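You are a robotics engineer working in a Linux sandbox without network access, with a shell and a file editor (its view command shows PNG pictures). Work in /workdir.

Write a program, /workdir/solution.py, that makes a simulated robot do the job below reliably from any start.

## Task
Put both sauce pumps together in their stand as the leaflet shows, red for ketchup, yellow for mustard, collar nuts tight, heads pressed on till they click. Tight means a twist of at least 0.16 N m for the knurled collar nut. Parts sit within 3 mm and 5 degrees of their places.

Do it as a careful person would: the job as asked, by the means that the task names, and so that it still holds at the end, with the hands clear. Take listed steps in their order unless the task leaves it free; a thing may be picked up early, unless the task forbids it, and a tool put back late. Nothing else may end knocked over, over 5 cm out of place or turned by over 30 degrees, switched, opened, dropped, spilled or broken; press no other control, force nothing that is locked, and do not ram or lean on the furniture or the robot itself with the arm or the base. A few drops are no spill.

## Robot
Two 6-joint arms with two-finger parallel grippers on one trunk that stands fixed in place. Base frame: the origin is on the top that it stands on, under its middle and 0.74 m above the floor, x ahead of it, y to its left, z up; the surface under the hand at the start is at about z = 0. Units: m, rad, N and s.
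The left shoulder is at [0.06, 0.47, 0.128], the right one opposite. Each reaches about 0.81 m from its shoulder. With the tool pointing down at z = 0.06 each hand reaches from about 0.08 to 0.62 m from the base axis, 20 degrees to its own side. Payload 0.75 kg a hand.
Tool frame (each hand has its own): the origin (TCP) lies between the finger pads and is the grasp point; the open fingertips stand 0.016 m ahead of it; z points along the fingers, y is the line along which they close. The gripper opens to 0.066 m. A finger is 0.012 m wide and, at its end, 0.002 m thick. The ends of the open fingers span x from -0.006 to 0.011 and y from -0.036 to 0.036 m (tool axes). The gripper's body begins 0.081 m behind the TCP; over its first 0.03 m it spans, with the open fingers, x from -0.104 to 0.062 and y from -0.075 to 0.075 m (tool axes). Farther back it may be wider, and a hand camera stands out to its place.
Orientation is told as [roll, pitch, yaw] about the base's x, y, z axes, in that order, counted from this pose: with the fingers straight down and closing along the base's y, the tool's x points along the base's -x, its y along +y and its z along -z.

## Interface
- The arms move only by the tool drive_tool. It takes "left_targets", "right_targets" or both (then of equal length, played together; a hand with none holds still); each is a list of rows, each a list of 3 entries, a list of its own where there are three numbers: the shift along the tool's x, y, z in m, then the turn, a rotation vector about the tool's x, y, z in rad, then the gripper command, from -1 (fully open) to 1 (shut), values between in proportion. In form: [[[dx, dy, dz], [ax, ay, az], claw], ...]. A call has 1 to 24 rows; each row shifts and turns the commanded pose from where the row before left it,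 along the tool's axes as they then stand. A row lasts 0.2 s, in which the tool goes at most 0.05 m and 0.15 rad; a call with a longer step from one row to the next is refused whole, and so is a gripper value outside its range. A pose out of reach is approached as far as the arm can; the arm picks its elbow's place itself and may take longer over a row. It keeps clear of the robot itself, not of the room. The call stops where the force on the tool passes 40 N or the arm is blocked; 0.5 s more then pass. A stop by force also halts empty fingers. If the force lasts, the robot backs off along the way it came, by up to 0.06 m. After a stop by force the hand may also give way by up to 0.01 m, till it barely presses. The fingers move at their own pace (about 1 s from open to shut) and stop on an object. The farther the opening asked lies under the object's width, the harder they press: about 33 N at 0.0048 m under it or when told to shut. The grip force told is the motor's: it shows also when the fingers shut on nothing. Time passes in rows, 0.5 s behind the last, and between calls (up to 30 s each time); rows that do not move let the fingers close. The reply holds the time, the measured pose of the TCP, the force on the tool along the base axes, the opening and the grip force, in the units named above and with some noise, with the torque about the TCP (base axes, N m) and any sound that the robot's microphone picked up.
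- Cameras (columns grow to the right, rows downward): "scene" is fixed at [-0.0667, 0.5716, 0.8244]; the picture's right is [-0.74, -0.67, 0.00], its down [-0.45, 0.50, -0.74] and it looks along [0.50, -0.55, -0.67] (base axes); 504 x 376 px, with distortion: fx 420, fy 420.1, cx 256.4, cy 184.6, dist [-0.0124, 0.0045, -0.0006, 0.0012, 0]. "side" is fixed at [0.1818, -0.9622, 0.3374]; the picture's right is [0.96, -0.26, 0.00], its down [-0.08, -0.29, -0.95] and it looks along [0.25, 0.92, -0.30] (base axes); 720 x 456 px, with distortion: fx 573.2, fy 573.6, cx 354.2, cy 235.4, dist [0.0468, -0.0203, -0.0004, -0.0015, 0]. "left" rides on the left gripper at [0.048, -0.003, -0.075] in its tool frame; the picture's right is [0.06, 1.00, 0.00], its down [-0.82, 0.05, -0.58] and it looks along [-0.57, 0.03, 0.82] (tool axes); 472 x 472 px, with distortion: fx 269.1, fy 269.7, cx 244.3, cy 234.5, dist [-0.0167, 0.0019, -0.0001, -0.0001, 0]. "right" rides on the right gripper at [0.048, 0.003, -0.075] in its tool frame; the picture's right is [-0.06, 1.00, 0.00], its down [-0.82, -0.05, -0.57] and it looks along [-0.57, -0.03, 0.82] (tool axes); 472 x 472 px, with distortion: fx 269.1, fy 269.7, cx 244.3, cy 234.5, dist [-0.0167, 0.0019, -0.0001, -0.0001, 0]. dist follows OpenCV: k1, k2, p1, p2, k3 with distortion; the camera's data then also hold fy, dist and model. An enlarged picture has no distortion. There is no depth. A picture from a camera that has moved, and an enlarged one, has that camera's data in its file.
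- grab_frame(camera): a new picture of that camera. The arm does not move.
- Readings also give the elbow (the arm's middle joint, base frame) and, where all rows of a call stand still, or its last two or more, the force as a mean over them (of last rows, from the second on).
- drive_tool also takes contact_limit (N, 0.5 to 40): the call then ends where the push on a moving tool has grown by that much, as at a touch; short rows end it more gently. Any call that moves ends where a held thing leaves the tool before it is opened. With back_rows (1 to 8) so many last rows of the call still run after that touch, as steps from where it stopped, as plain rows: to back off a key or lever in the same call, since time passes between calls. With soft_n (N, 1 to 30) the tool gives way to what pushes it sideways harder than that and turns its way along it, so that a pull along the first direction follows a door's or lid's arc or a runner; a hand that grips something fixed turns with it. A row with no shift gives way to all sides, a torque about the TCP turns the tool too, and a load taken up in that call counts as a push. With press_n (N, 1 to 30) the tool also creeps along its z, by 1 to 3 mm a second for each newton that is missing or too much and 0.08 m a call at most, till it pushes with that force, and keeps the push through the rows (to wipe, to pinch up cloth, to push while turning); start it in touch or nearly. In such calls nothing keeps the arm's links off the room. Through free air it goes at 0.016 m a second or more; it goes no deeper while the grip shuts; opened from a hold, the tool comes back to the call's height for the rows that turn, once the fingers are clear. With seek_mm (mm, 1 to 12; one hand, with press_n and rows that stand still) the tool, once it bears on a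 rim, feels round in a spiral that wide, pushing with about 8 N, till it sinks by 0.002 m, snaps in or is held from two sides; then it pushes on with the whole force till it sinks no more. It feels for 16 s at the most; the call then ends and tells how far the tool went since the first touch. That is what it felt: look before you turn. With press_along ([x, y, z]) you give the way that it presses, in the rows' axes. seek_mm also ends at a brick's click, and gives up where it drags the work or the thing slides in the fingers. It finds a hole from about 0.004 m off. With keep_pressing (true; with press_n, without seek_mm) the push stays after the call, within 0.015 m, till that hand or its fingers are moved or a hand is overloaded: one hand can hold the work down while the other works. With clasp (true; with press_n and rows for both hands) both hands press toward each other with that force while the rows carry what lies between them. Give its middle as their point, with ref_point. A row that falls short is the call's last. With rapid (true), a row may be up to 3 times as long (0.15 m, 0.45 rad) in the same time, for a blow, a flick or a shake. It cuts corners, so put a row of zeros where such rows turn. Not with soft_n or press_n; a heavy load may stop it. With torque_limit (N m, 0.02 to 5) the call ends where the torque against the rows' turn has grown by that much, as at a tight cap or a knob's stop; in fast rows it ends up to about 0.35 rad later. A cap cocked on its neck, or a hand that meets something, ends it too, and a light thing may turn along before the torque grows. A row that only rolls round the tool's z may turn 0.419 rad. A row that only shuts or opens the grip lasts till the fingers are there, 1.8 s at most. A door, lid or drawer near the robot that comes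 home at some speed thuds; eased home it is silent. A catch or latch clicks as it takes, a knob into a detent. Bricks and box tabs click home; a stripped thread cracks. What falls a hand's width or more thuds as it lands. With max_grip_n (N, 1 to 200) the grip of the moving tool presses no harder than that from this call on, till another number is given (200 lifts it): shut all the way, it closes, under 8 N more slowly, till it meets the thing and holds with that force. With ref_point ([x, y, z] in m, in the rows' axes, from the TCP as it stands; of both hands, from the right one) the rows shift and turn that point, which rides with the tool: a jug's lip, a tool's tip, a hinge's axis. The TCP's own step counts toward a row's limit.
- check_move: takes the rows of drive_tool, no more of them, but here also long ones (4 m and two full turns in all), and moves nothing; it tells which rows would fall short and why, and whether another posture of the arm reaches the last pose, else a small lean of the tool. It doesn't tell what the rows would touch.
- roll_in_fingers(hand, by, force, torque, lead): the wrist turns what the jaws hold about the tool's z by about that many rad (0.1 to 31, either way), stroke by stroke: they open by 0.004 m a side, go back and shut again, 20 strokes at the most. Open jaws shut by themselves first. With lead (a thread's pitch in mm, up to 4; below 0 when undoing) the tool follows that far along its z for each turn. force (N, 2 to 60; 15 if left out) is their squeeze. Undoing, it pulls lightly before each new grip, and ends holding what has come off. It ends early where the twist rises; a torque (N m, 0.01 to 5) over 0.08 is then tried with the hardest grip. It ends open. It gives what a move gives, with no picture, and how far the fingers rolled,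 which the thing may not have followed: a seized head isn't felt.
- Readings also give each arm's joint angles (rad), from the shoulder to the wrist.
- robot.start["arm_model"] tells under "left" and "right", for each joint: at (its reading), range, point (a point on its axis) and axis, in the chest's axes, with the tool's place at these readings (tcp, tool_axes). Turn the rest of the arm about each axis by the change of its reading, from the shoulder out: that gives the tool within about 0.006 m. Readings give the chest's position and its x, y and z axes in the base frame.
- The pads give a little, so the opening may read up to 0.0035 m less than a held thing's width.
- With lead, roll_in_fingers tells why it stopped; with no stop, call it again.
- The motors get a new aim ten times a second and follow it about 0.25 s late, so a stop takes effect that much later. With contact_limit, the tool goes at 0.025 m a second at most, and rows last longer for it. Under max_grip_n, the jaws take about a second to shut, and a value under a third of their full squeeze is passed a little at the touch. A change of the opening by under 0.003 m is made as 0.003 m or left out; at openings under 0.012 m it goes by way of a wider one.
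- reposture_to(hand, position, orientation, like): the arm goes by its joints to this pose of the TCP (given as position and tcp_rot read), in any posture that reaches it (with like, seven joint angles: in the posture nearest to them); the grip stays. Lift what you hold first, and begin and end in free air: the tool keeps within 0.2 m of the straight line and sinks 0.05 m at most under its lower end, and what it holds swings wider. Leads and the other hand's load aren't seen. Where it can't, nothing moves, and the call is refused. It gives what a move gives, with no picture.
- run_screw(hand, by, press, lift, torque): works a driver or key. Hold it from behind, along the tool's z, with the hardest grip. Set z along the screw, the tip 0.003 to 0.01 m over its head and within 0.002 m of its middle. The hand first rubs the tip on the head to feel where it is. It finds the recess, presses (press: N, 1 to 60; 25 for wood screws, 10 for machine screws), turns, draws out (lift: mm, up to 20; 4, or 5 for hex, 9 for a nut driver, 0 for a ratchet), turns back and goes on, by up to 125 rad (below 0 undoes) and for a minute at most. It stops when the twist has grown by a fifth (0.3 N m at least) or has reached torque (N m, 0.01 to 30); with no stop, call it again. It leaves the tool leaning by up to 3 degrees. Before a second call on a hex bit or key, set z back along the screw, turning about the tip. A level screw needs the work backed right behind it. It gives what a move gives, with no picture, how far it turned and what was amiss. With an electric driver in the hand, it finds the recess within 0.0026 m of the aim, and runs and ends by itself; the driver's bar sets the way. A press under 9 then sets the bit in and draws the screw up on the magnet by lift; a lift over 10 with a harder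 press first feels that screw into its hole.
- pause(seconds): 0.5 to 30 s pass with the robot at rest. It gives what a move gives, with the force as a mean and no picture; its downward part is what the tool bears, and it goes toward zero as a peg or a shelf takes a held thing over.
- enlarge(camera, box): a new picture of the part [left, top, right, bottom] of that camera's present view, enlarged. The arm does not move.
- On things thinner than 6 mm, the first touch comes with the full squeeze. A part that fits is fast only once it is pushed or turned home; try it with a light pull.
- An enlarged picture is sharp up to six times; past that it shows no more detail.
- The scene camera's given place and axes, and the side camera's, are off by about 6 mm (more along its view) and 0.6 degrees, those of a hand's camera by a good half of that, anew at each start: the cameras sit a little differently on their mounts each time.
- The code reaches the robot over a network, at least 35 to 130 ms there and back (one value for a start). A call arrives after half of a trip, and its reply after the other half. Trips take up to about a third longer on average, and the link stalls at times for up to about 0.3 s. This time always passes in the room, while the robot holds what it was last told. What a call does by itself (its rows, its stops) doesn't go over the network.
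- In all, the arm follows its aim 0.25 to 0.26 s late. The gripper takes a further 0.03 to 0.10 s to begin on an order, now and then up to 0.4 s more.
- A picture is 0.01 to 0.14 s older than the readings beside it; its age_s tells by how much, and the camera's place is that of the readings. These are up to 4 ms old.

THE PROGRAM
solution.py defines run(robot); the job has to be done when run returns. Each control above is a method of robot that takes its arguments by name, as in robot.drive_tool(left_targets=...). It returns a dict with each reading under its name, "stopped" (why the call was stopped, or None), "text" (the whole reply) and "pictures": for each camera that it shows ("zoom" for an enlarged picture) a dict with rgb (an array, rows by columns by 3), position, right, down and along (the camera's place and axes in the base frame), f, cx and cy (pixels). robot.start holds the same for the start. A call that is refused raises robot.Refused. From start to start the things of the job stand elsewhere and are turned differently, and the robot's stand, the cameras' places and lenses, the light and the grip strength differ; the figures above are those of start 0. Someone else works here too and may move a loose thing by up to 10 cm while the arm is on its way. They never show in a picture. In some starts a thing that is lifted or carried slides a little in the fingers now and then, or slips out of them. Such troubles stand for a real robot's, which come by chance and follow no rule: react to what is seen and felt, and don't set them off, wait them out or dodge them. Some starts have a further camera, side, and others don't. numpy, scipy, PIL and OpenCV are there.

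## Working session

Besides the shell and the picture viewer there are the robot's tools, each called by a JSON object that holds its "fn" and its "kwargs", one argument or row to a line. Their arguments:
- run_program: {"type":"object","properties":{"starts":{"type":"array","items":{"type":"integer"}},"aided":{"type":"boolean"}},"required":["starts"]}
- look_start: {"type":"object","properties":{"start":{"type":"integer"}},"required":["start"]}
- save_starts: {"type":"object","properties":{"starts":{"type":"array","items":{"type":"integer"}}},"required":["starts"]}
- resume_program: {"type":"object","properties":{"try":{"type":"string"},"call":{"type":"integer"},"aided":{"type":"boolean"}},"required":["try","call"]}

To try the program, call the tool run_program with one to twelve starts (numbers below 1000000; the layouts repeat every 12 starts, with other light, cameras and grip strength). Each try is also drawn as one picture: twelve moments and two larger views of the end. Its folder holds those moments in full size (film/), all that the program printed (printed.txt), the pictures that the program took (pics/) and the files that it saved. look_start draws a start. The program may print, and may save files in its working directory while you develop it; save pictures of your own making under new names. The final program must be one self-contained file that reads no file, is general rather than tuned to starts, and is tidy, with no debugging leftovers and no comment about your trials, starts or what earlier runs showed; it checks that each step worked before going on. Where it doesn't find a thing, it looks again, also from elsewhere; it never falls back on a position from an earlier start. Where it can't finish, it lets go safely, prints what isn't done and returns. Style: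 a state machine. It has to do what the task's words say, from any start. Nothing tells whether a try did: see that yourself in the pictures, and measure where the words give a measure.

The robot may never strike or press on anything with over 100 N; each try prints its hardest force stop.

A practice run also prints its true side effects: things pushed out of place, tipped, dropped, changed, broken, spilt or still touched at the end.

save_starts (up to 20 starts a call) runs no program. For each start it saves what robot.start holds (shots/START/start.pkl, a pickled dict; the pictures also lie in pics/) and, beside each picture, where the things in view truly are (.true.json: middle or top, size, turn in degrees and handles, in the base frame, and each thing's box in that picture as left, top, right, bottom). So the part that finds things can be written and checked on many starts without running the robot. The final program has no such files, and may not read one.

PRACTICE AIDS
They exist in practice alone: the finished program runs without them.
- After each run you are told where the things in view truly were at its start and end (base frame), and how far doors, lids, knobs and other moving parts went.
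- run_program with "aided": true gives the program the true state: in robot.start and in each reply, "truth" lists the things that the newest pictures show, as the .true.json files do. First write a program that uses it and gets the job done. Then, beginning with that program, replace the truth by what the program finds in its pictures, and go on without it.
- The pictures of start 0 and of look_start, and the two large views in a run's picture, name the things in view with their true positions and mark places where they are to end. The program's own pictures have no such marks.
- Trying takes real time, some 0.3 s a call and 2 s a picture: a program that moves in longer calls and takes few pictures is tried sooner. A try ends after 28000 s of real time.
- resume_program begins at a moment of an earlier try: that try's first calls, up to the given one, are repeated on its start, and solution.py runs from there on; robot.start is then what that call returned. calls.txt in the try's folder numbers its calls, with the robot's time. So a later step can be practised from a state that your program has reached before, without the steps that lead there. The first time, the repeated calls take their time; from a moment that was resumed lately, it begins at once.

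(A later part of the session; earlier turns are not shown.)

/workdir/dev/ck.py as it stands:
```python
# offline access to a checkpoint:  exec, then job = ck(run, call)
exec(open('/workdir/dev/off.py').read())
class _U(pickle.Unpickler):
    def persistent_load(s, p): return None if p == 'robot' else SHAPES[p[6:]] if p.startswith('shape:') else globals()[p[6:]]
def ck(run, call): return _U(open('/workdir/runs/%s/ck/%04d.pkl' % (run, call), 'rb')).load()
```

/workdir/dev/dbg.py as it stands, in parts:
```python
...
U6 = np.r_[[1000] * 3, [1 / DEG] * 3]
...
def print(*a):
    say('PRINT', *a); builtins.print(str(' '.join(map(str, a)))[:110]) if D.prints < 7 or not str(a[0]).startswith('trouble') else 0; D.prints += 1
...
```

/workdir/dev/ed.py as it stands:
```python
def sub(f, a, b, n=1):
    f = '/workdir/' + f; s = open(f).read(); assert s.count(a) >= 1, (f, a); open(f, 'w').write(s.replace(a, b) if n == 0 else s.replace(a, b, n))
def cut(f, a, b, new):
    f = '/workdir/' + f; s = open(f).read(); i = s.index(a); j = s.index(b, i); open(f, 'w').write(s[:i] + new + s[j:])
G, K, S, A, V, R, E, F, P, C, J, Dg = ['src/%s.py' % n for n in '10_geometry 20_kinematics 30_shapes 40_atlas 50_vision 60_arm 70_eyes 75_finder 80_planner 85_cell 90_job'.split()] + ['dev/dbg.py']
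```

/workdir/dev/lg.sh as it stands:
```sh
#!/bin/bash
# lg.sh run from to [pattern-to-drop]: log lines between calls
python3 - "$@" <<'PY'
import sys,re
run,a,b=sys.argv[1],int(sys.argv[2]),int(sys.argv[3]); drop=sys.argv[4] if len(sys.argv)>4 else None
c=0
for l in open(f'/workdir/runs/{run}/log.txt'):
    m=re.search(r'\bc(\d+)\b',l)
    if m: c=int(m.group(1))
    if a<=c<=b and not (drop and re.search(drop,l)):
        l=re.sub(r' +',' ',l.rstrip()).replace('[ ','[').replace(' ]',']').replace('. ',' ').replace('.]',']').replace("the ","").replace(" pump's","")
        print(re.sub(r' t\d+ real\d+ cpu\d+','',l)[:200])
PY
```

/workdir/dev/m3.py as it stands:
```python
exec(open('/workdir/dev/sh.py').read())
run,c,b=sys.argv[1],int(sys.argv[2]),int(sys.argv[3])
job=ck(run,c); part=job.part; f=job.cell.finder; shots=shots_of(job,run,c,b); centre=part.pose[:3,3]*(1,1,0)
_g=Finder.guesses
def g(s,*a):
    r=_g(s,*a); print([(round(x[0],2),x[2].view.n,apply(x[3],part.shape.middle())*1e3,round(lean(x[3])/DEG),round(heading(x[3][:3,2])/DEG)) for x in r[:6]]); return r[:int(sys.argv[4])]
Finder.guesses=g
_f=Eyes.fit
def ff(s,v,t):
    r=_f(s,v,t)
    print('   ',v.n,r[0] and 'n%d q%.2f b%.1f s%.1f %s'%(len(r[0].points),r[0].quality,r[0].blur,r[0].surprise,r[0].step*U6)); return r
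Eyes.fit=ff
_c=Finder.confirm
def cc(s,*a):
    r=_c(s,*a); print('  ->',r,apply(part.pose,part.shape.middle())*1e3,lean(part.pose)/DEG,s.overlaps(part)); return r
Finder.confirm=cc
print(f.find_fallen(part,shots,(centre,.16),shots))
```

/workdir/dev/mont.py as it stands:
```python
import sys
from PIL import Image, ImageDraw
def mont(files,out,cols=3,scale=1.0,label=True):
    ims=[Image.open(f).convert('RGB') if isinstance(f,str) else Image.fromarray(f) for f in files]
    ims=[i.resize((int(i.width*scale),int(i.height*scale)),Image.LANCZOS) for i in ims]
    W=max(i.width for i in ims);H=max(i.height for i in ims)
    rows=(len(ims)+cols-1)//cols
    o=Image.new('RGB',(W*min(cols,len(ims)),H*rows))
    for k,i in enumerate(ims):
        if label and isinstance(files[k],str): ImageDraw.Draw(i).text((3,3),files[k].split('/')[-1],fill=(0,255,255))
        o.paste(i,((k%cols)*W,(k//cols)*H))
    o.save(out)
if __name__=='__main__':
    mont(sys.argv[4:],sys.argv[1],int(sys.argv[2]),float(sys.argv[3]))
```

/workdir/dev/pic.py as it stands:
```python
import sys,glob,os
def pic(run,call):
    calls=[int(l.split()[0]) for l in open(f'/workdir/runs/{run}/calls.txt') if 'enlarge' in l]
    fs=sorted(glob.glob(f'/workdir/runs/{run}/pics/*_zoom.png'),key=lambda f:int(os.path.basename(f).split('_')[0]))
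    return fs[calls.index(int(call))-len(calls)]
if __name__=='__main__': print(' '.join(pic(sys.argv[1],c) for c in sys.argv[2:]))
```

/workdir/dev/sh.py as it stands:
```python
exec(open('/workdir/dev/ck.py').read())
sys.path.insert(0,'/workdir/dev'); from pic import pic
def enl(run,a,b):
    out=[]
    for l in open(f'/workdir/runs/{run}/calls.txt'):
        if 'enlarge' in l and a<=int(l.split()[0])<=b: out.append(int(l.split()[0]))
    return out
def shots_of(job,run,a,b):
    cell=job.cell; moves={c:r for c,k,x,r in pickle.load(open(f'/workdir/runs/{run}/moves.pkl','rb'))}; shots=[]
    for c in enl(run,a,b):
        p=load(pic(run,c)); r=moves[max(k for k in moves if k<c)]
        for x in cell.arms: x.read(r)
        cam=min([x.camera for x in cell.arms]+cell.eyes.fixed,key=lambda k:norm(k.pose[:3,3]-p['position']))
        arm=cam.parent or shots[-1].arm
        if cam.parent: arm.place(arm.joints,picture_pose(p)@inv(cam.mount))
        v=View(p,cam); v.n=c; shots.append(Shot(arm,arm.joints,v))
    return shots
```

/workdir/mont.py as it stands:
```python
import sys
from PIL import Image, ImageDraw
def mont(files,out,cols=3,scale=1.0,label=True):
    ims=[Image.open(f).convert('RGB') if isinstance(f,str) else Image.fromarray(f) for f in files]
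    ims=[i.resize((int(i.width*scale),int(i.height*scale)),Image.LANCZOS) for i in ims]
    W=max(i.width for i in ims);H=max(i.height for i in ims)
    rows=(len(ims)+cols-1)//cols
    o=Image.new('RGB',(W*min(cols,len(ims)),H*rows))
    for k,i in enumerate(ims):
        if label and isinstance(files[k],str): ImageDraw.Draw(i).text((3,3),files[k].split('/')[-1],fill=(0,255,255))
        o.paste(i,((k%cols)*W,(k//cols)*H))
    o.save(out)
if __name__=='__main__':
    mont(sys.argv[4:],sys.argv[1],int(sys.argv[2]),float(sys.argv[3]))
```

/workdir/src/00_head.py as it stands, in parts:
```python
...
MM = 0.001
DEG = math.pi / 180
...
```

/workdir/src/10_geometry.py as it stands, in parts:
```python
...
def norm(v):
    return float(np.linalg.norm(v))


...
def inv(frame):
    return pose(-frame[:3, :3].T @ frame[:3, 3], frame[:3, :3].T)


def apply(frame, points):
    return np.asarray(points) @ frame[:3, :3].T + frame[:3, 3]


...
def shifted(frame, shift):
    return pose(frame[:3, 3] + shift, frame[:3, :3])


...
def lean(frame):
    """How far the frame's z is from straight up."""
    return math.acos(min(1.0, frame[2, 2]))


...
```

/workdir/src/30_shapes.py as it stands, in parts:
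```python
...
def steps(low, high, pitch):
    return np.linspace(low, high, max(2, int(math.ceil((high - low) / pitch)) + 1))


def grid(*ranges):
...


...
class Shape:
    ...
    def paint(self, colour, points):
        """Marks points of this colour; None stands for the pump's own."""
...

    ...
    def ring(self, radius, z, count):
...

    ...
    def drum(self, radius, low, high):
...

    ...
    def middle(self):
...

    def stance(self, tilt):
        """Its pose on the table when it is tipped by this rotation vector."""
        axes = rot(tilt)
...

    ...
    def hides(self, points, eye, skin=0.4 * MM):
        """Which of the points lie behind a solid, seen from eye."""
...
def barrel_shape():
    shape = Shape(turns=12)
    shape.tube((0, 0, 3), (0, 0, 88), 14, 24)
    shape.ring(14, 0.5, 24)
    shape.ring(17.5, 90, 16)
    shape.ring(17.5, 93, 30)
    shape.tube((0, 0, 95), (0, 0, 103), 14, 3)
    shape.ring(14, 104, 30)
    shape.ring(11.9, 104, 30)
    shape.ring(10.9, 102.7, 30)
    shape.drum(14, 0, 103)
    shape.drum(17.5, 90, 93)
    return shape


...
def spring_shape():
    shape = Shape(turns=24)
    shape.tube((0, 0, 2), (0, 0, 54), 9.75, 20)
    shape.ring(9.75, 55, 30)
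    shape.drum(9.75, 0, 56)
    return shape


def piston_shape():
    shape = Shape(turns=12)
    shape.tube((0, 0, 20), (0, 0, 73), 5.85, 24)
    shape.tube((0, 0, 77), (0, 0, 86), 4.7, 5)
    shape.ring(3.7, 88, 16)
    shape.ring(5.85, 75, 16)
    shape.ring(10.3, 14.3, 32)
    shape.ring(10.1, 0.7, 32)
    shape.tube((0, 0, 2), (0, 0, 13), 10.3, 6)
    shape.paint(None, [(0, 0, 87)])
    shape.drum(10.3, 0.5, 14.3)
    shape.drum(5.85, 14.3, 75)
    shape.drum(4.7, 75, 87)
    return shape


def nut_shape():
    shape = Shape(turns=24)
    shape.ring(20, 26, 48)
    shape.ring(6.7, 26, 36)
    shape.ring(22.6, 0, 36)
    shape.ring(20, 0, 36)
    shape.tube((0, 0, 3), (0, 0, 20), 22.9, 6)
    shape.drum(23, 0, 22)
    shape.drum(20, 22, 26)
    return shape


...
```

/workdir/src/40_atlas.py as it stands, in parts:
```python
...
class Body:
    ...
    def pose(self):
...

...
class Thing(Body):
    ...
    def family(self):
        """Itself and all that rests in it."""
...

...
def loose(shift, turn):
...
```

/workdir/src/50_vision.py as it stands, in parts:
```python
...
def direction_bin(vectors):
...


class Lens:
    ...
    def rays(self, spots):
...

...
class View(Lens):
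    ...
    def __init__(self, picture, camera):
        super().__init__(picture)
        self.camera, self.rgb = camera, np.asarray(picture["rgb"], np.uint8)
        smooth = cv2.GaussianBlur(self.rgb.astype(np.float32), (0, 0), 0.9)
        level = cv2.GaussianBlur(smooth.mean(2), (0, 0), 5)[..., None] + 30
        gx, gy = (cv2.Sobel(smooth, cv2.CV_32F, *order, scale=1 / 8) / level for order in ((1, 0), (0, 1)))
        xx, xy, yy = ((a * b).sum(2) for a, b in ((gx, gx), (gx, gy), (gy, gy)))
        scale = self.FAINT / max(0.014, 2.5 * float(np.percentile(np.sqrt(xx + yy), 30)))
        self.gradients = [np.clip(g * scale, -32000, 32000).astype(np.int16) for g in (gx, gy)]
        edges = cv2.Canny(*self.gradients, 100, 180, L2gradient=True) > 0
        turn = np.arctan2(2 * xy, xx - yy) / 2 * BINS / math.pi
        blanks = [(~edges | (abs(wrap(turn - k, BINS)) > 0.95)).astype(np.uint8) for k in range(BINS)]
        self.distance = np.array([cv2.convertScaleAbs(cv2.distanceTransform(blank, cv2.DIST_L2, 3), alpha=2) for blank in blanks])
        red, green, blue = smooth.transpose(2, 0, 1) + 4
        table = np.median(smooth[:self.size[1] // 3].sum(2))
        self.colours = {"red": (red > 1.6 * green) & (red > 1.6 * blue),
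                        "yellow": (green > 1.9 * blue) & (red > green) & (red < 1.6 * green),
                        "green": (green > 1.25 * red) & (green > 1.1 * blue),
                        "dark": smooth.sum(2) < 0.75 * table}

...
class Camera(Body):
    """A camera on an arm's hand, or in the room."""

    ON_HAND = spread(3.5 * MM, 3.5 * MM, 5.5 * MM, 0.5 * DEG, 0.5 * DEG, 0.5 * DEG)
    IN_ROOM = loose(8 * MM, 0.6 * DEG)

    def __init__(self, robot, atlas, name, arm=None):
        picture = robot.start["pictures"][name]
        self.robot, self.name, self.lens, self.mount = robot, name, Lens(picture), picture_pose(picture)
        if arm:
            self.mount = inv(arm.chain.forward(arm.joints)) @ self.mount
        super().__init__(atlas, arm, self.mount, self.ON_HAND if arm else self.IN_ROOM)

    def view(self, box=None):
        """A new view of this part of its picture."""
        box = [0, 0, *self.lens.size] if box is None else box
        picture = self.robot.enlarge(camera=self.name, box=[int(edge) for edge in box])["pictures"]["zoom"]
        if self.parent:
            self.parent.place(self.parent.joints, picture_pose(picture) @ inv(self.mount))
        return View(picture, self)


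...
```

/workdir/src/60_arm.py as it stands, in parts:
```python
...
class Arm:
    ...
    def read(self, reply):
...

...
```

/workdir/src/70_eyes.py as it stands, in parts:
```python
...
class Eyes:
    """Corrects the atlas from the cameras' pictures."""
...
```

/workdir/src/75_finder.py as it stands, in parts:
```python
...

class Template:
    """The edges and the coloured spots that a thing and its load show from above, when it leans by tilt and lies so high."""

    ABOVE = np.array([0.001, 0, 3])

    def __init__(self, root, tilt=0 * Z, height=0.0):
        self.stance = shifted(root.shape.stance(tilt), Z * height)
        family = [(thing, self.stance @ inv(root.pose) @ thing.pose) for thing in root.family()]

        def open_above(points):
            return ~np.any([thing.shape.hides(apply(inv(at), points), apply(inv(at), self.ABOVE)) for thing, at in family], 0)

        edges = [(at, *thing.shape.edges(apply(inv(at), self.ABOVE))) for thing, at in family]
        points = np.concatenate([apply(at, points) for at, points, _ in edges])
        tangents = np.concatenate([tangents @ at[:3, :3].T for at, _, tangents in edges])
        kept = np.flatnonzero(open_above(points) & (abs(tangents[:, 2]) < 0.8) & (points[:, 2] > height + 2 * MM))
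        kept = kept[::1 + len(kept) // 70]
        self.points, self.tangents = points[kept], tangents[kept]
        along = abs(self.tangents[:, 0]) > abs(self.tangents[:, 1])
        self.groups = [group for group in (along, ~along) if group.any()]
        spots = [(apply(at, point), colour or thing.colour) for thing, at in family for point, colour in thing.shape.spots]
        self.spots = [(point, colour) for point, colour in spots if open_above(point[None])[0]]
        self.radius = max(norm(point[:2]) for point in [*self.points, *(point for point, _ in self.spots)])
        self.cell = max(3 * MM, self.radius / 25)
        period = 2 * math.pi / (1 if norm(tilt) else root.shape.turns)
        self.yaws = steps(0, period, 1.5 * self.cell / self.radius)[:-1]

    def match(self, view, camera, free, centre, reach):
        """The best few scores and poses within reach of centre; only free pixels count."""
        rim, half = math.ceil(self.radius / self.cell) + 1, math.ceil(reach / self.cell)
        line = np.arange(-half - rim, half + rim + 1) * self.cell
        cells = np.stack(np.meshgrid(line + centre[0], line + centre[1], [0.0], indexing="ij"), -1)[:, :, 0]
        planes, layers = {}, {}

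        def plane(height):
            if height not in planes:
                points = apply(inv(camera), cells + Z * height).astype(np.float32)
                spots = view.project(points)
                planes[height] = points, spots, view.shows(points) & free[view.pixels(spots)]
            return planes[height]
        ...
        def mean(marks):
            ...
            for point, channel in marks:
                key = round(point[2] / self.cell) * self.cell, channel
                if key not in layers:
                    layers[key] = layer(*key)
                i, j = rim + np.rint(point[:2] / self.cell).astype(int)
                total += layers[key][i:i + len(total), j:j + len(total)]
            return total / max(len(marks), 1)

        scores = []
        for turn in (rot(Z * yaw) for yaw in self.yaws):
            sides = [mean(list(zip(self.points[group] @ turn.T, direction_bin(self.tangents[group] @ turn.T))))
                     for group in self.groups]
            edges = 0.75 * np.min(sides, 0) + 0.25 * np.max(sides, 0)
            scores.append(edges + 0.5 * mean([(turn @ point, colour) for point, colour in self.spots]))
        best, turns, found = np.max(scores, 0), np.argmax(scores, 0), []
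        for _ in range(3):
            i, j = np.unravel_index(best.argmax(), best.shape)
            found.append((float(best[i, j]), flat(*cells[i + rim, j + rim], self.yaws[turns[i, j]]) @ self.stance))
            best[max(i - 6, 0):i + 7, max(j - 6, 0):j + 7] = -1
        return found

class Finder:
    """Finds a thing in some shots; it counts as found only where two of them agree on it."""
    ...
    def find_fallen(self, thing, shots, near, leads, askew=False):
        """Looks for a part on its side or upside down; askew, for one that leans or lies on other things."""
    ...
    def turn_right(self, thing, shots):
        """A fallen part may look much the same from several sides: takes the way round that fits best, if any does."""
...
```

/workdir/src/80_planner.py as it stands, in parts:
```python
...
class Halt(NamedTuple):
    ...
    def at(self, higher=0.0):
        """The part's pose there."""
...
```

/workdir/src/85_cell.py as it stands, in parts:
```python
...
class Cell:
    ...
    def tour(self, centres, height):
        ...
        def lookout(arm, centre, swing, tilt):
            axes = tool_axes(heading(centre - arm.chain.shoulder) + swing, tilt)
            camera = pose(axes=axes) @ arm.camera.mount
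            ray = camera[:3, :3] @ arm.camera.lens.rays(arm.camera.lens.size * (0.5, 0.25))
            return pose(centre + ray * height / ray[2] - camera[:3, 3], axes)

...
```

View /tmp/m.png

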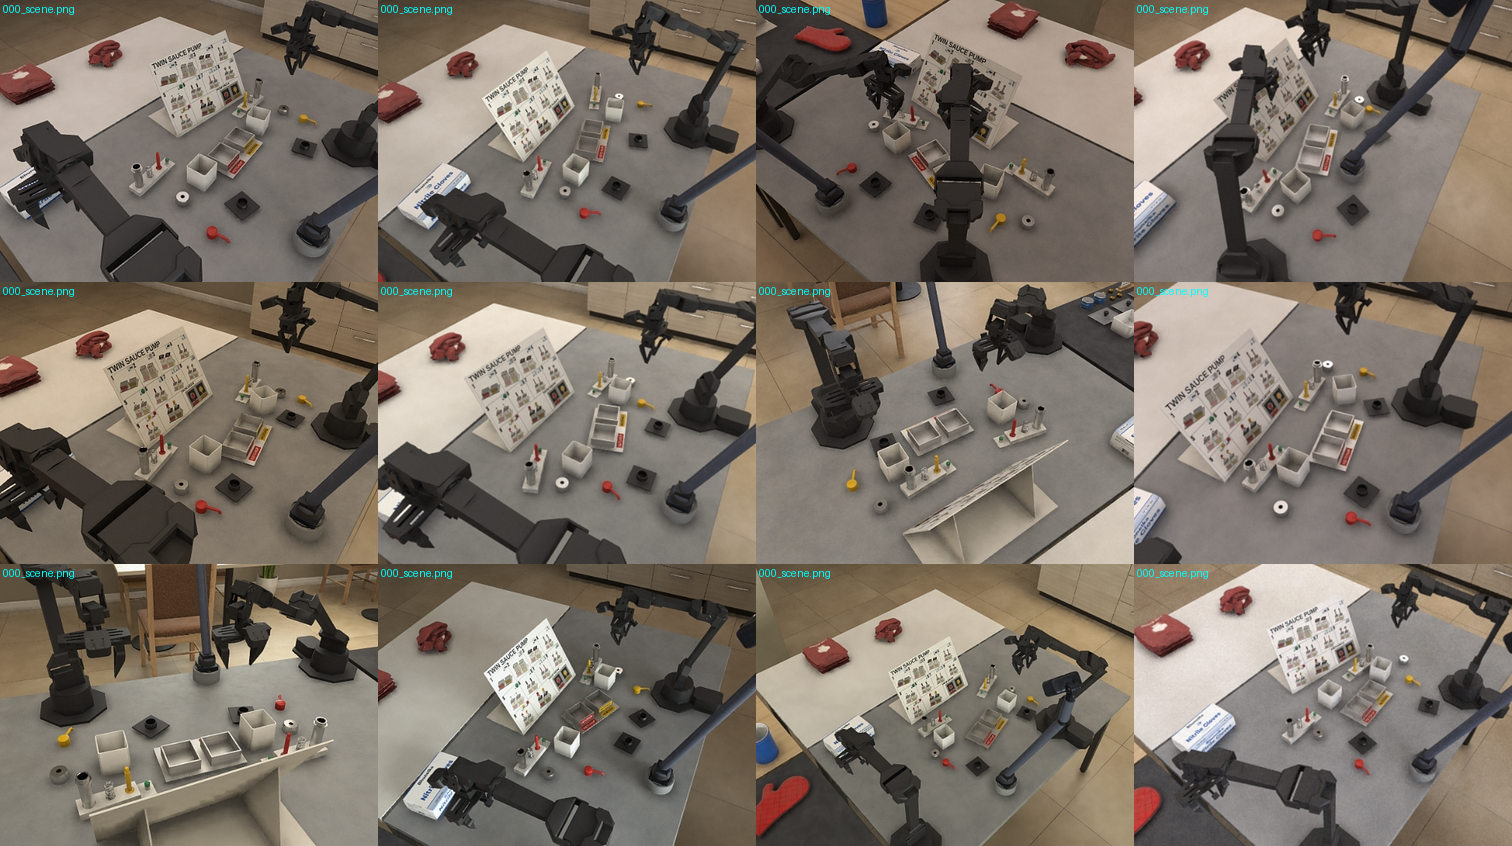

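```bash
cd /workdir && cat > dev/m4.py <<'EOF'
exec(open('/workdir/dev/sh.py').read())
run,c,b,e=sys.argv[1],*map(int,sys.argv[2:5])
job=ck(run,c); part=job.part; f=job.cell.finder; shots=shots_of(job,run,c,b); centre=part.pose[:3,3]*(1,1,0)
print(f.find_fallen(part,shots,(centre,.16),shots))
_f=Eyes.fit
def ff(s,v,t):
    r=_f(s,v,t)
    print('   ',v.n,v.camera.name,'lean %.0f'%(lean(t.pose)/DEG),r[0] and 'n%d q%.2f b%.1f s%.1f %s'%(len(r[0].points),r[0].quality,r[0].blur,r[0].surprise,r[0].step*U6)); return r
Eyes.fit=ff
close=shots_of(job,run,b+1,e); print(f.turn_right(part,close))
print(' '.join(pic(run,s.view.n) for s in close),file=open('/tmp/fs','a'))
EOF
rm -f /tmp/fs; grep enlarge runs/037_start46/calls.txt | awk '$1>59 && $1<80{printf "%s ",$1}'; echo; python3 dev/m4.py 037_start46 59 65 72; python3 dev/m4.py 037_start42 125 129 135;  python3 dev/m4.py 037_start43 83 87 93; python3 mont.py /tmp/m.png 4 0.6 $(cat /tmp/fs)
```

```text
61 63 68 70 71 72 74 76 
True
    68 right lean 172 n93 q0.42 b21.2 s1.4 [ 0.8 -0.3  1.3 -4.6  1.8  2. ]
    71 scene lean 172 n90 q0.78 b7.2 s2.1 [ 1.6  2.2  7.1 -3.7 -4.7  4.6]
    70 right lean 180 n84 q0.51 b12.7 s2.5 [-0.6  0.1  4.2  0.9 -0.1  0.1]
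    71 scene lean 8 n114 q0.60 b7.7 s1.7 [-1.   0.2  6.   1.8 -4.   4. ]
    68 right lean 5 n112 q0.33 b13.0 s1.4 [2.  0.3 1.4 0.3 0.4 0.4]
    70 right lean 5 n111 q0.49 b12.6 s3.1 [0.2 0.1 5.8 0.3 0.2 0.2]
False
True
    133 right lean 82 n141 q0.59 b17.9 s2.9 [-0.  -3.7  8.6 -2.4 -1.4 -1.3]
    131 right lean 80 n140 q0.52 b4.3 s2.6 [-0.2  1.3 -2.5 -0.3 -1.  -0.8]
    134 scene lean 79 n69 q0.34 b1.4 s3.4 [-1.9  3.5 12.4  0.9 -0.   0.4]
    135 side lean 79 n58 q0.46 b2.6 s1.7 [ 0.4  1.3  0.5 -0.2 -0.1  0.3]
    131 right lean 98 n139 q0.81 b17.8 s3.4 [ 1.3 -3.3  9.5  4.4  3.6  0.7]
    133 right lean 93 n141 q0.73 b4.3 s1.3 [ 0.3 -0.4  1.7  0.  -0.2 -0.2]
    135 side lean 93 n57 q0.81 b2.4 s2.6 [ 0.9  2.1  0.5 -0.1  0.2 -0.5]
    134 scene lean 93 n48 q0.74 b1.2 s2.1 [  0.   -0.3 -11.3  -0.   -0.2   0.3]
True
True
    89 right lean 101 n130 q0.74 b19.9 s1.4 [-0.5  1.4 -4.1 -0.6 -1.7 -0.1]
    91 right lean 99 n136 q0.78 b4.4 s2.6 [ 1.3  2.2 -3.   0.3  0.1 -0.1]
    92 scene lean 99 n118 q0.85 b1.9 s1.1 [ 0.4 -0.4 -3.1  0.  -0.1  0. ]
    93 side lean 99 n73 q0.82 b2.4 s1.5 [ 0.2 -0.  -0.3 -0.5  0.  -0.2]
    91 right lean 79 n134 q0.55 b18.3 s1.2 [ 0.4  1.2 -3.8 -0.1  0.2  0.6]
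    89 right lean 79 n131 q0.46 b20.1 s1.6 [ 0.  -1.1 -1.3  2.8  4.9  2.8]
    92 scene lean 79 n107 q0.47 b10.3 s2.6 [ 0.9 -1.4 -3.  -8.8 -4.3  1.6]
    93 side lean 79 None
True
```

View /tmp/m.png

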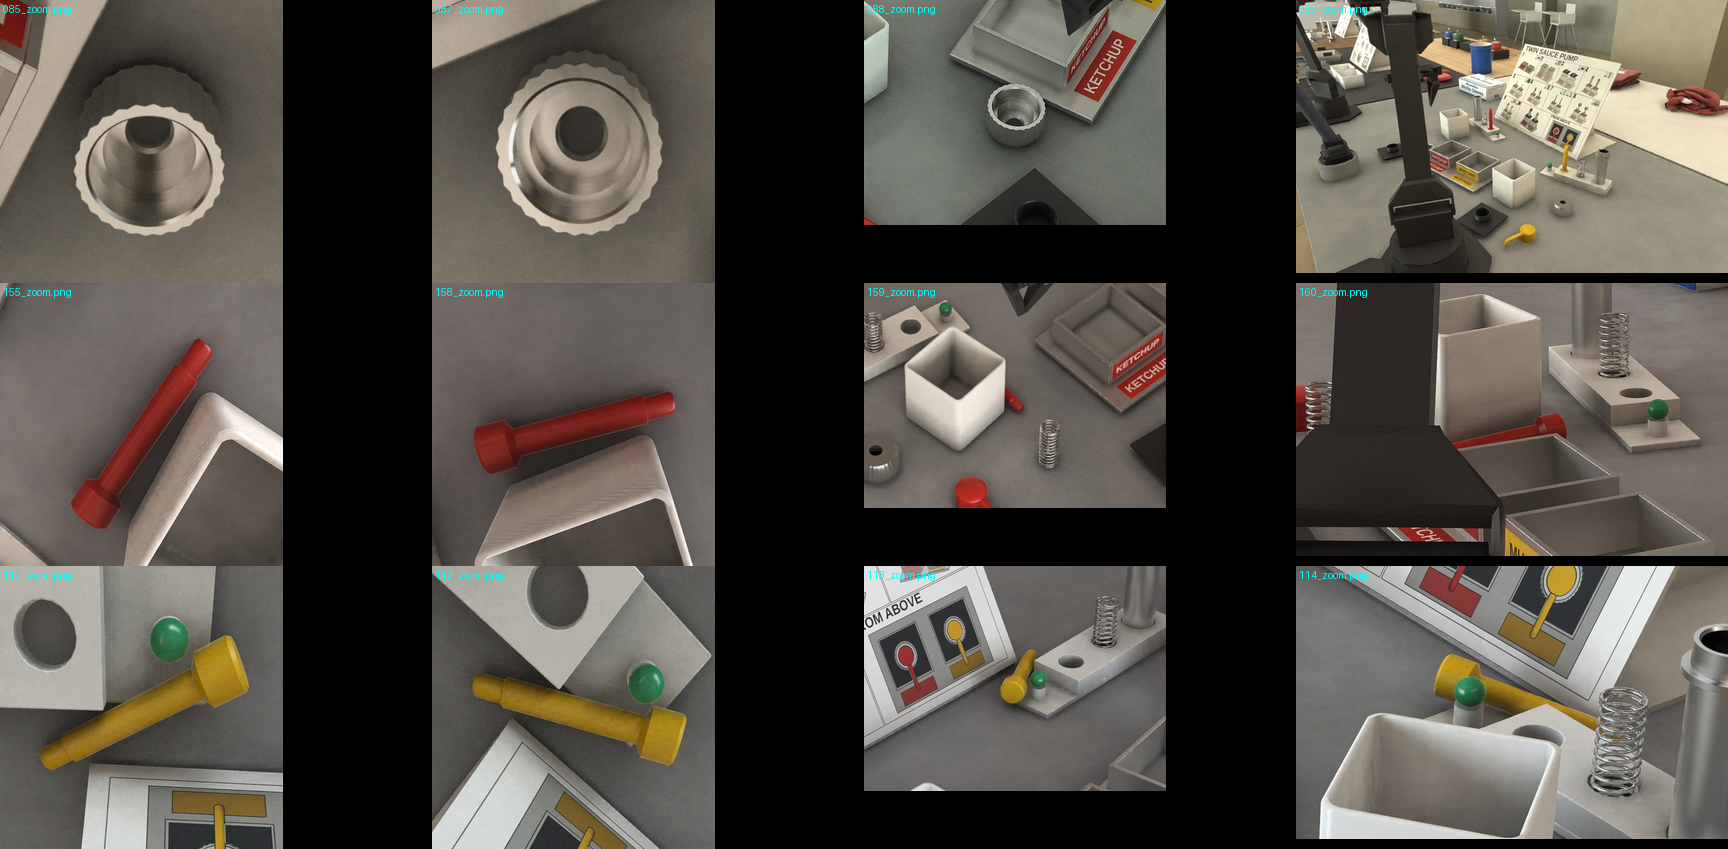

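```bash
cd /workdir && cat > /tmp/e1.py <<'EOF'
exec(open('/workdir/dev/ed.py').read())
cut(F,'class Template:','    def match(self','''class Template:
    """The edges and the coloured spots that a thing and its load show, when it leans by tilt and lies so high."""

    ABOVE = np.array([0.001, 0, 3])

    def __init__(self, root, tilt=0 * Z, height=0.0):
        self.stance, self.upright, self.height = shifted(root.shape.stance(tilt), Z * height), not norm(tilt), height
        self.family = [(thing, self.stance @ inv(root.pose) @ thing.pose) for thing in root.family()]
        spots = [(apply(at, point), colour or thing.colour) for thing, at in self.family for point, colour in thing.shape.spots]
        self.spots = [(point, colour) for point, colour in spots if not self.upright or self.in_sight(point[None], self.ABOVE)[0]]
        self.radius = max(norm(point[:2]) for point in [*self.edges(self.ABOVE)[0], *(point for point, _ in spots)])
        self.cell = max(3 * MM, self.radius / 25)
        period = 2 * math.pi / (1 if lean(self.stance) % math.pi > 1 * DEG else root.shape.turns)
        self.yaws = steps(0, period, 1.5 * self.cell / self.radius)[:-1]

    def in_sight(self, points, eye):
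        return ~np.any([thing.shape.hides(apply(inv(at), points), apply(inv(at), eye)) for thing, at in self.family], 0)

    def edges(self, eye):
        edges = [(at, *thing.shape.edges(apply(inv(at), eye))) for thing, at in self.family]
        return (np.concatenate([apply(at, points) for at, points, _ in edges]),
                np.concatenate([tangents @ at[:3, :3].T for at, _, tangents in edges]))

    def groups(self, eye):
        """Points and tangents of some level edges seen from eye: those along the thing, and those across it."""
        points, tangents = self.edges(eye)
        kept = np.flatnonzero(self.in_sight(points, eye) & (abs(tangents[:, 2]) < 0.8) & (points[:, 2] > self.height + 2 * MM))
        kept = kept[::1 + len(kept) // 70]
        along = abs(tangents[kept, 0]) > abs(tangents[kept, 1])
        return [(points[group], tangents[group]) for group in (kept[along], kept[~along])]

''')
sub(F,'''            sides = [mean(list(zip(self.points[group] @ turn.T, direction_bin(self.tangents[group] @ turn.T))))
                     for group in self.groups]
''','''            groups = from_above if self.upright else self.groups(eye @ turn)
            sides = [mean(list(zip(points @ turn.T, direction_bin(tangents @ turn.T)))) for points, tangents in groups]
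''')
sub(F,'''        scores = []
        for turn''','''        scores, from_above = [], self.groups(self.ABOVE)
        eye = -0.3 * camera[:3, :3] @ view.rays(view.size * Camera.CLEAR_SPOT)
        for turn''')
sub(V,'''    IN_ROOM = loose(8 * MM, 0.6 * DEG)
''','''    IN_ROOM = loose(8 * MM, 0.6 * DEG)
    CLEAR_SPOT = 0.5, 0.25  # the middle of what the fingers leave of a hand camera's picture
''')
sub(C,'arm.camera.lens.size * (0.5, 0.25)','arm.camera.lens.size * Camera.CLEAR_SPOT')
sub(V,'''"dark": smooth.sum(2) < 0.75 * table}''','''"dark": smooth.sum(2) < 0.75 * table,
                        "streaked": cv2.dilate(edges.astype(np.uint8), np.ones((9, 9))) > 0}''')
sub(S,'''    shape.drum(14, 0, 103)
''','''    shape.paint("streaked", grid([0], [0], range(8, 100, 15)))
    shape.drum(14, 0, 103)
''')
sub(S,'''    shape.ring(9.75, 55, 30)
''','''    shape.ring(9.75, 55, 30)
    shape.ring(9.75, 1, 30)
    shape.paint("streaked", grid([0], [0], range(4, 56, 8)))
''')
sub(S,'shape.paint(None, [(0, 0, 87)])','shape.paint(None, grid([0], [0], range(3, 88, 14)))')
sub(S,'''    shape.ring(22.6, 0, 36)
    shape.ring(20, 0, 36)''','''    shape.ring(22.6, 0, 30)
    shape.ring(20, 0, 72)''')
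EOF
python3 /tmp/e1.py; cat > dev/m5.py <<'EOF'
exec(open('/workdir/dev/sh.py').read())
CASES=[('037_start41',57,63,(193,-32)),('037_start41',306,310,(304,-433)),('037_start42',60,64,(369,-183)),('037_start42',125,129,(329,-25)),('037_start43',83,87,(489,-290)),('037_start43',139,146,(185,-21)),('037_start44',83,87,(430,-282)),('037_start44',211,217,(354,23)),('037_start45',75,80,(297,-22)),('037_start45',459,464,(305,-385)),('037_start46',59,65,(232,-50)),('037_start46',430,436,(224,-32)),('036_start35',799,806,(392,31)),('036_start40',613,660,(599,-678))]
if __name__=='__main__':
  for run,c,b,xy in CASES:
    job=ck(run,c); part=job.part; f=job.cell.finder; shots=[s for s in shots_of(job,run,c,b) if s.view.focal<300]; centre=part.pose[:3,3]*(1,1,0)
    def g(s,*a):
        r=_g(s,*a); d=[norm(apply(x[3],part.shape.middle())[:2]*1e3-xy) for x in r]
        print(run,part.kind,len(shots),'off %.0f'%norm(centre[:2]*1e3-xy),'true',[(i,round(r[i][0],2),round(lean(r[i][3])/DEG),round(d[i])) for i in range(len(r)) if d[i]<16][:3],'false',[round(x[0],2) for x,e in zip(r,d) if e>=16][:3],end=' '); return r
    _g=globals().setdefault('_g0',Finder.guesses); Finder.guesses=g
    print(f.find_fallen(part,shots,(centre,.16 if len(shots)<5 else .28),shots),apply(part.pose,part.shape.middle())*1e3,round(lean(part.pose)/DEG),flush=True)
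EOF
grep -n "def lean" -A3 src/10_geometry.py; python3 dev/m5.py
```

```text
82:def lean(frame):
83-    """How far the frame's z is from straight up."""
84-    return math.acos(min(1.0, frame[2, 2]))
85-
037_start41 barrel 2 off 102 true [(1, 0.71, 90, 12), (2, 0.71, 90, 2)] false [0.75, 0.68, 0.66] False [289.3 -66.4  51.5] 0
037_start41 nut 2 off 86 true [(0, 0.44, 90, 9), (2, 0.35, 90, 9), (6, 0.23, 180, 2)] false [0.35, 0.34, 0.31] True [ 312.3 -430.6   25.1] 91
037_start42 spring 2 off 4 true [(0, 0.98, 180, 4), (1, 0.96, 180, 4), (3, 0.76, 90, 9)] false [0.77, 0.73, 0.73] True [ 379.4 -181.7   28.4] 168
037_start42 piston 2 off 94 true [(0, 0.78, 90, 5), (2, 0.7, 90, 5), (10, 0.49, 0, 8)] false [0.72, 0.66, 0.65] True [333.5 -25.4   9. ] 91
037_start43 piston 2 off 68 true [(5, 0.44, 90, 1), (6, 0.42, 90, 2)] false [0.67, 0.61, 0.61] True [ 488.1 -290.9    7.2] 97
037_start43 nut 2 off 124 true [(0, 0.44, 0, 5), (1, 0.41, 0, 5), (8, 0.26, 180, 5)] false [0.31, 0.3, 0.3] True [185.3 -24.6  12.5] 18
037_start44 barrel 2 off 59 true [(2, 0.66, 90, 1), (8, 0.6, 180, 11), (11, 0.55, 90, 6)] false [0.69, 0.69, 0.63] False [ 467.9 -327.1   51.5] 0
037_start44 spring 2 off 10 true [] false [0.75, 0.74, 0.73] False [360.8  15.9  28. ] 0
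037_start45 ball 2 off 3 true [(0, 1.1, 0, 5), (1, 1.05, 0, 5)] false [0.3, 0.29, 0.28] True [293.3 -20.3   6.2] 0
037_start45 head 2 off 69 true [(0, 0.78, 0, 9), (1, 0.76, 180, 6), (2, 0.72, 0, 9)] false [0.7, 0.66, 0.66] True [ 296.6 -380.2   13.1] 7
037_start46 nut 2 off 109 true [(4, 0.27, 180, 5), (8, 0.25, 0, 13), (9, 0.22, 180, 5)] false [0.33, 0.31, 0.3] True [231.4 -50.5  12.7] 176
037_start46 ball 2 off 93 true [(0, 1.14, 0, 5), (1, 1.09, 0, 5)] false [0.25, 0.2, 0.2] True [220.  -30.9   6.4] 0
036_start35 nut 3 off 69 true [(0, 0.39, 180, 5), (1, 0.35, 180, 7), (2, 0.35, 180, 5)] false [0.3, 0.3, 0.28] True [398.6  32.   12.3] 174
036_start40 barrel 22 off 215 true [(0, 0.77, 90, 10), (1, 0.74, 90, 12), (2, 0.74, 90, 6)] false [0.71, 0.7, 0.69] True [ 594.6 -683.5   17.4] 88
```

```bash
cd /workdir && python3 dev/m3.py 037_start41 57 63 3; python3 dev/m3.py 037_start44 83 87 3; grep enlarge runs/037_start41/calls.txt | awk '$1>205 && $1<217{printf "%s ",$1}'; dev/lg.sh 037_start41 216 230 drive | grep barrel | cut -c1-120;  python3 mont.py /tmp/m.png 4 0.8 $(python3 dev/pic.py 037_start41 211 214) runs/037_start41/ov/022[02].jpg
```

```text
[(0.75, 63, array([211.3, -48.4,  17.5]), 90, -71), (0.71, 63, array([202.3, -24.4,  17.5]), 90, -66), (0.71, 61, array([193.3, -30.4,  17.5]), 90, -62), (0.68, 63, array([226.3, -78.4,  51.5]), 180, 0), (0.66, 61, array([211.3, -69.4,  17.5]), 90, -71), (0.65, 63, array([217.3, -69.4,  17.5]), 90, -71)]
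    63 n188 q0.34 b5.6 s1.3 [ 2.9  1.1  1.5 -5.5  2.4  4. ]
  -> False [211.3 -48.4  17.5] 90.0 False
    63 n182 q0.56 b5.8 s2.0 [  4.7  -1.1   0.7 -10.4   6.    4.5]
    61 n187 q0.44 b2.7 s1.9 [-1.5  3.4  2.   1.1  0.6 -1.3]
  -> False [197.3 -22.5   5.4] 102.91207511104969 False
    61 n184 q0.69 b5.2 s2.3 [  1.5   0.7   5.4 -13.8   5.6   5.8]
    63 n180 q0.43 b3.1 s2.0 [ 6.3 -3.1 -0.9 -0.6 -0.3  0.5]
  -> False [199.5 -23.8   8.5] 99.27009648845923 False
False
[(0.69, 87, array([ 425.9, -318.1,   51.5]), 180, 20), (0.69, 85, array([ 419.9, -315.1,   51.5]), 180, 0), (0.66, 87, array([ 428.9, -282.1,   17.5]), 90, -166), (0.63, 85, array([ 425.9, -318.1,   17.5]), 90, 114), (0.63, 85, array([ 440.9, -297.1,   17.5]), 90, -133), (0.62, 85, array([ 461.9, -282.1,   51.5]), 180, 0)]
    87 n100 q0.52 b9.8 s2.2 [-5.7 -4.8 -2.3 -2.4  0.8  0.9]
  -> False [ 425.9 -318.1   51.5] 180.0 False
    85 n95 q0.40 b10.5 s0.8 [ 0.9 -2.2 -0.8 -2.5 -1.4  0.2]
  -> False [ 419.9 -315.1   51.5] 180.0 False
    87 n165 q0.12 b5.1 s1.0 [-2.3 -0.1  0.4  4.1 -0.5  1.9]
  -> False [ 428.9 -282.1   17.5] 90.0 False
False
206 207 212 214 215 216 STATE choose c216 cpu170 red barrel lean 88
STATE reach c216 red barrel right tilt 30 az 122 -> (array([475., -225]), 0)
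 fit c219 ri x1.0 rbarrel n123 q0.48 b1 s1.6 [-0.6 0.2 1.1 -0.2 -0.1 -0]
 fit c219 ri x1.0 rbarrel n123 q0.49 b16 s1.1 [-0.6 0.1 1.2 -0.2 -0.2 0.2]
 LOOK c219 ri stand:0.99 lid:0.93 head:0.00 jar:0.81 barrel:0.00
 fit c220 ri x2.3 rbarrel n123 q0.61 b2 s2.3 [-0.6 0.1 2 -0.3 -0.3 -0.1]
 fit c220 ri x2.3 rbarrel n123 q0.62 b37 s1.8 [-0.6 0.2 1.9 -0.2 -0.3 -0.1]
 LOOK c220 ri barrel:0.61
 fit c222 ri x1.8 rbarrel n122 q0.62 b2 s1.0 [0.2 -0.3 0.7 -0.1 -0 0]
 fit c222 ri x1.8 rbarrel n122 q0.62 b37 s0.8 [0.2 -0.3 0.7 -0.2 -0.1 0]
 LOOK c222 ri barrel:0.62
 fit c224 ri x1.4 rbarrel n116 q0.66 b2 s0.7 [0.2 -0.2 0.2 -0 0 0.1]
 fit c224 ri x1.4 rbarrel n116 q0.66 b36 s0.2 [0.3 -0.2 0.2 -0 -0 0.1]
 LOOK c224 ri barrel:0.66
 fit c227 ri x1.3 rbarrel n116 q0.65 b2 s0.7 [0.4 -0 0.1 -0 0 0]
 fit c227 ri x1.3 rbarrel n116 q0.65 b36 s0.1 [0.4 -0 0.1 -0 -0 0.1]
 LOOK c227 ri barrel:0.65
STATE grasp c227 red barrel
 fit c230 ri x1.2 rbarrel n106 q0.65 b8 s0.3 [-0.2 -0.1 0.2 -0.4 0 -0]
 fit c230 ri x1.2 rbarrel n106 q0.65 b20 s0.2 [-0.2 -0.1 0.3 -0.4 0 -0]
 LOOK c230 ri barrel:0.65
STATE carry c230 red barrel h10 inhand [0.9 -0.1 -0.3 0 -0.5 -0] lean 87.4 miss [-257.2 148.6 41.3] tilt 30Traceback (most recent call last):
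  File "/workdir/dev/pic.py", line 6, in <module>
    if __name__=='__main__': print(' '.join(pic(sys.argv[1],c) for c in sys.argv[2:]))
                                   ~~~~~~~~^^^^^^^^^^^^^^^^^^^^^^^^^^^^^^^^^^^^^^^^^^
  File "/workdir/dev/pic.py", line 6, in <genexpr>
    if __name__=='__main__': print(' '.join(pic(sys.argv[1],c) for c in sys.argv[2:]))
                                            ~~~^^^^^^^^^^^^^^^
  File "/workdir/dev/pic.py", line 5, in pic
    return fs[calls.index(int(call))-len(calls)]
              ~~~~~~~~~~~^^^^^^^^^^^
ValueError: 211 is not in list
```

```bash
cd /workdir && python3 mont.py /tmp/m.png 3 1 $(python3 dev/pic.py 037_start41 212 214) runs/037_start41/ov/0220.jpg
```

```text
(no output)
```

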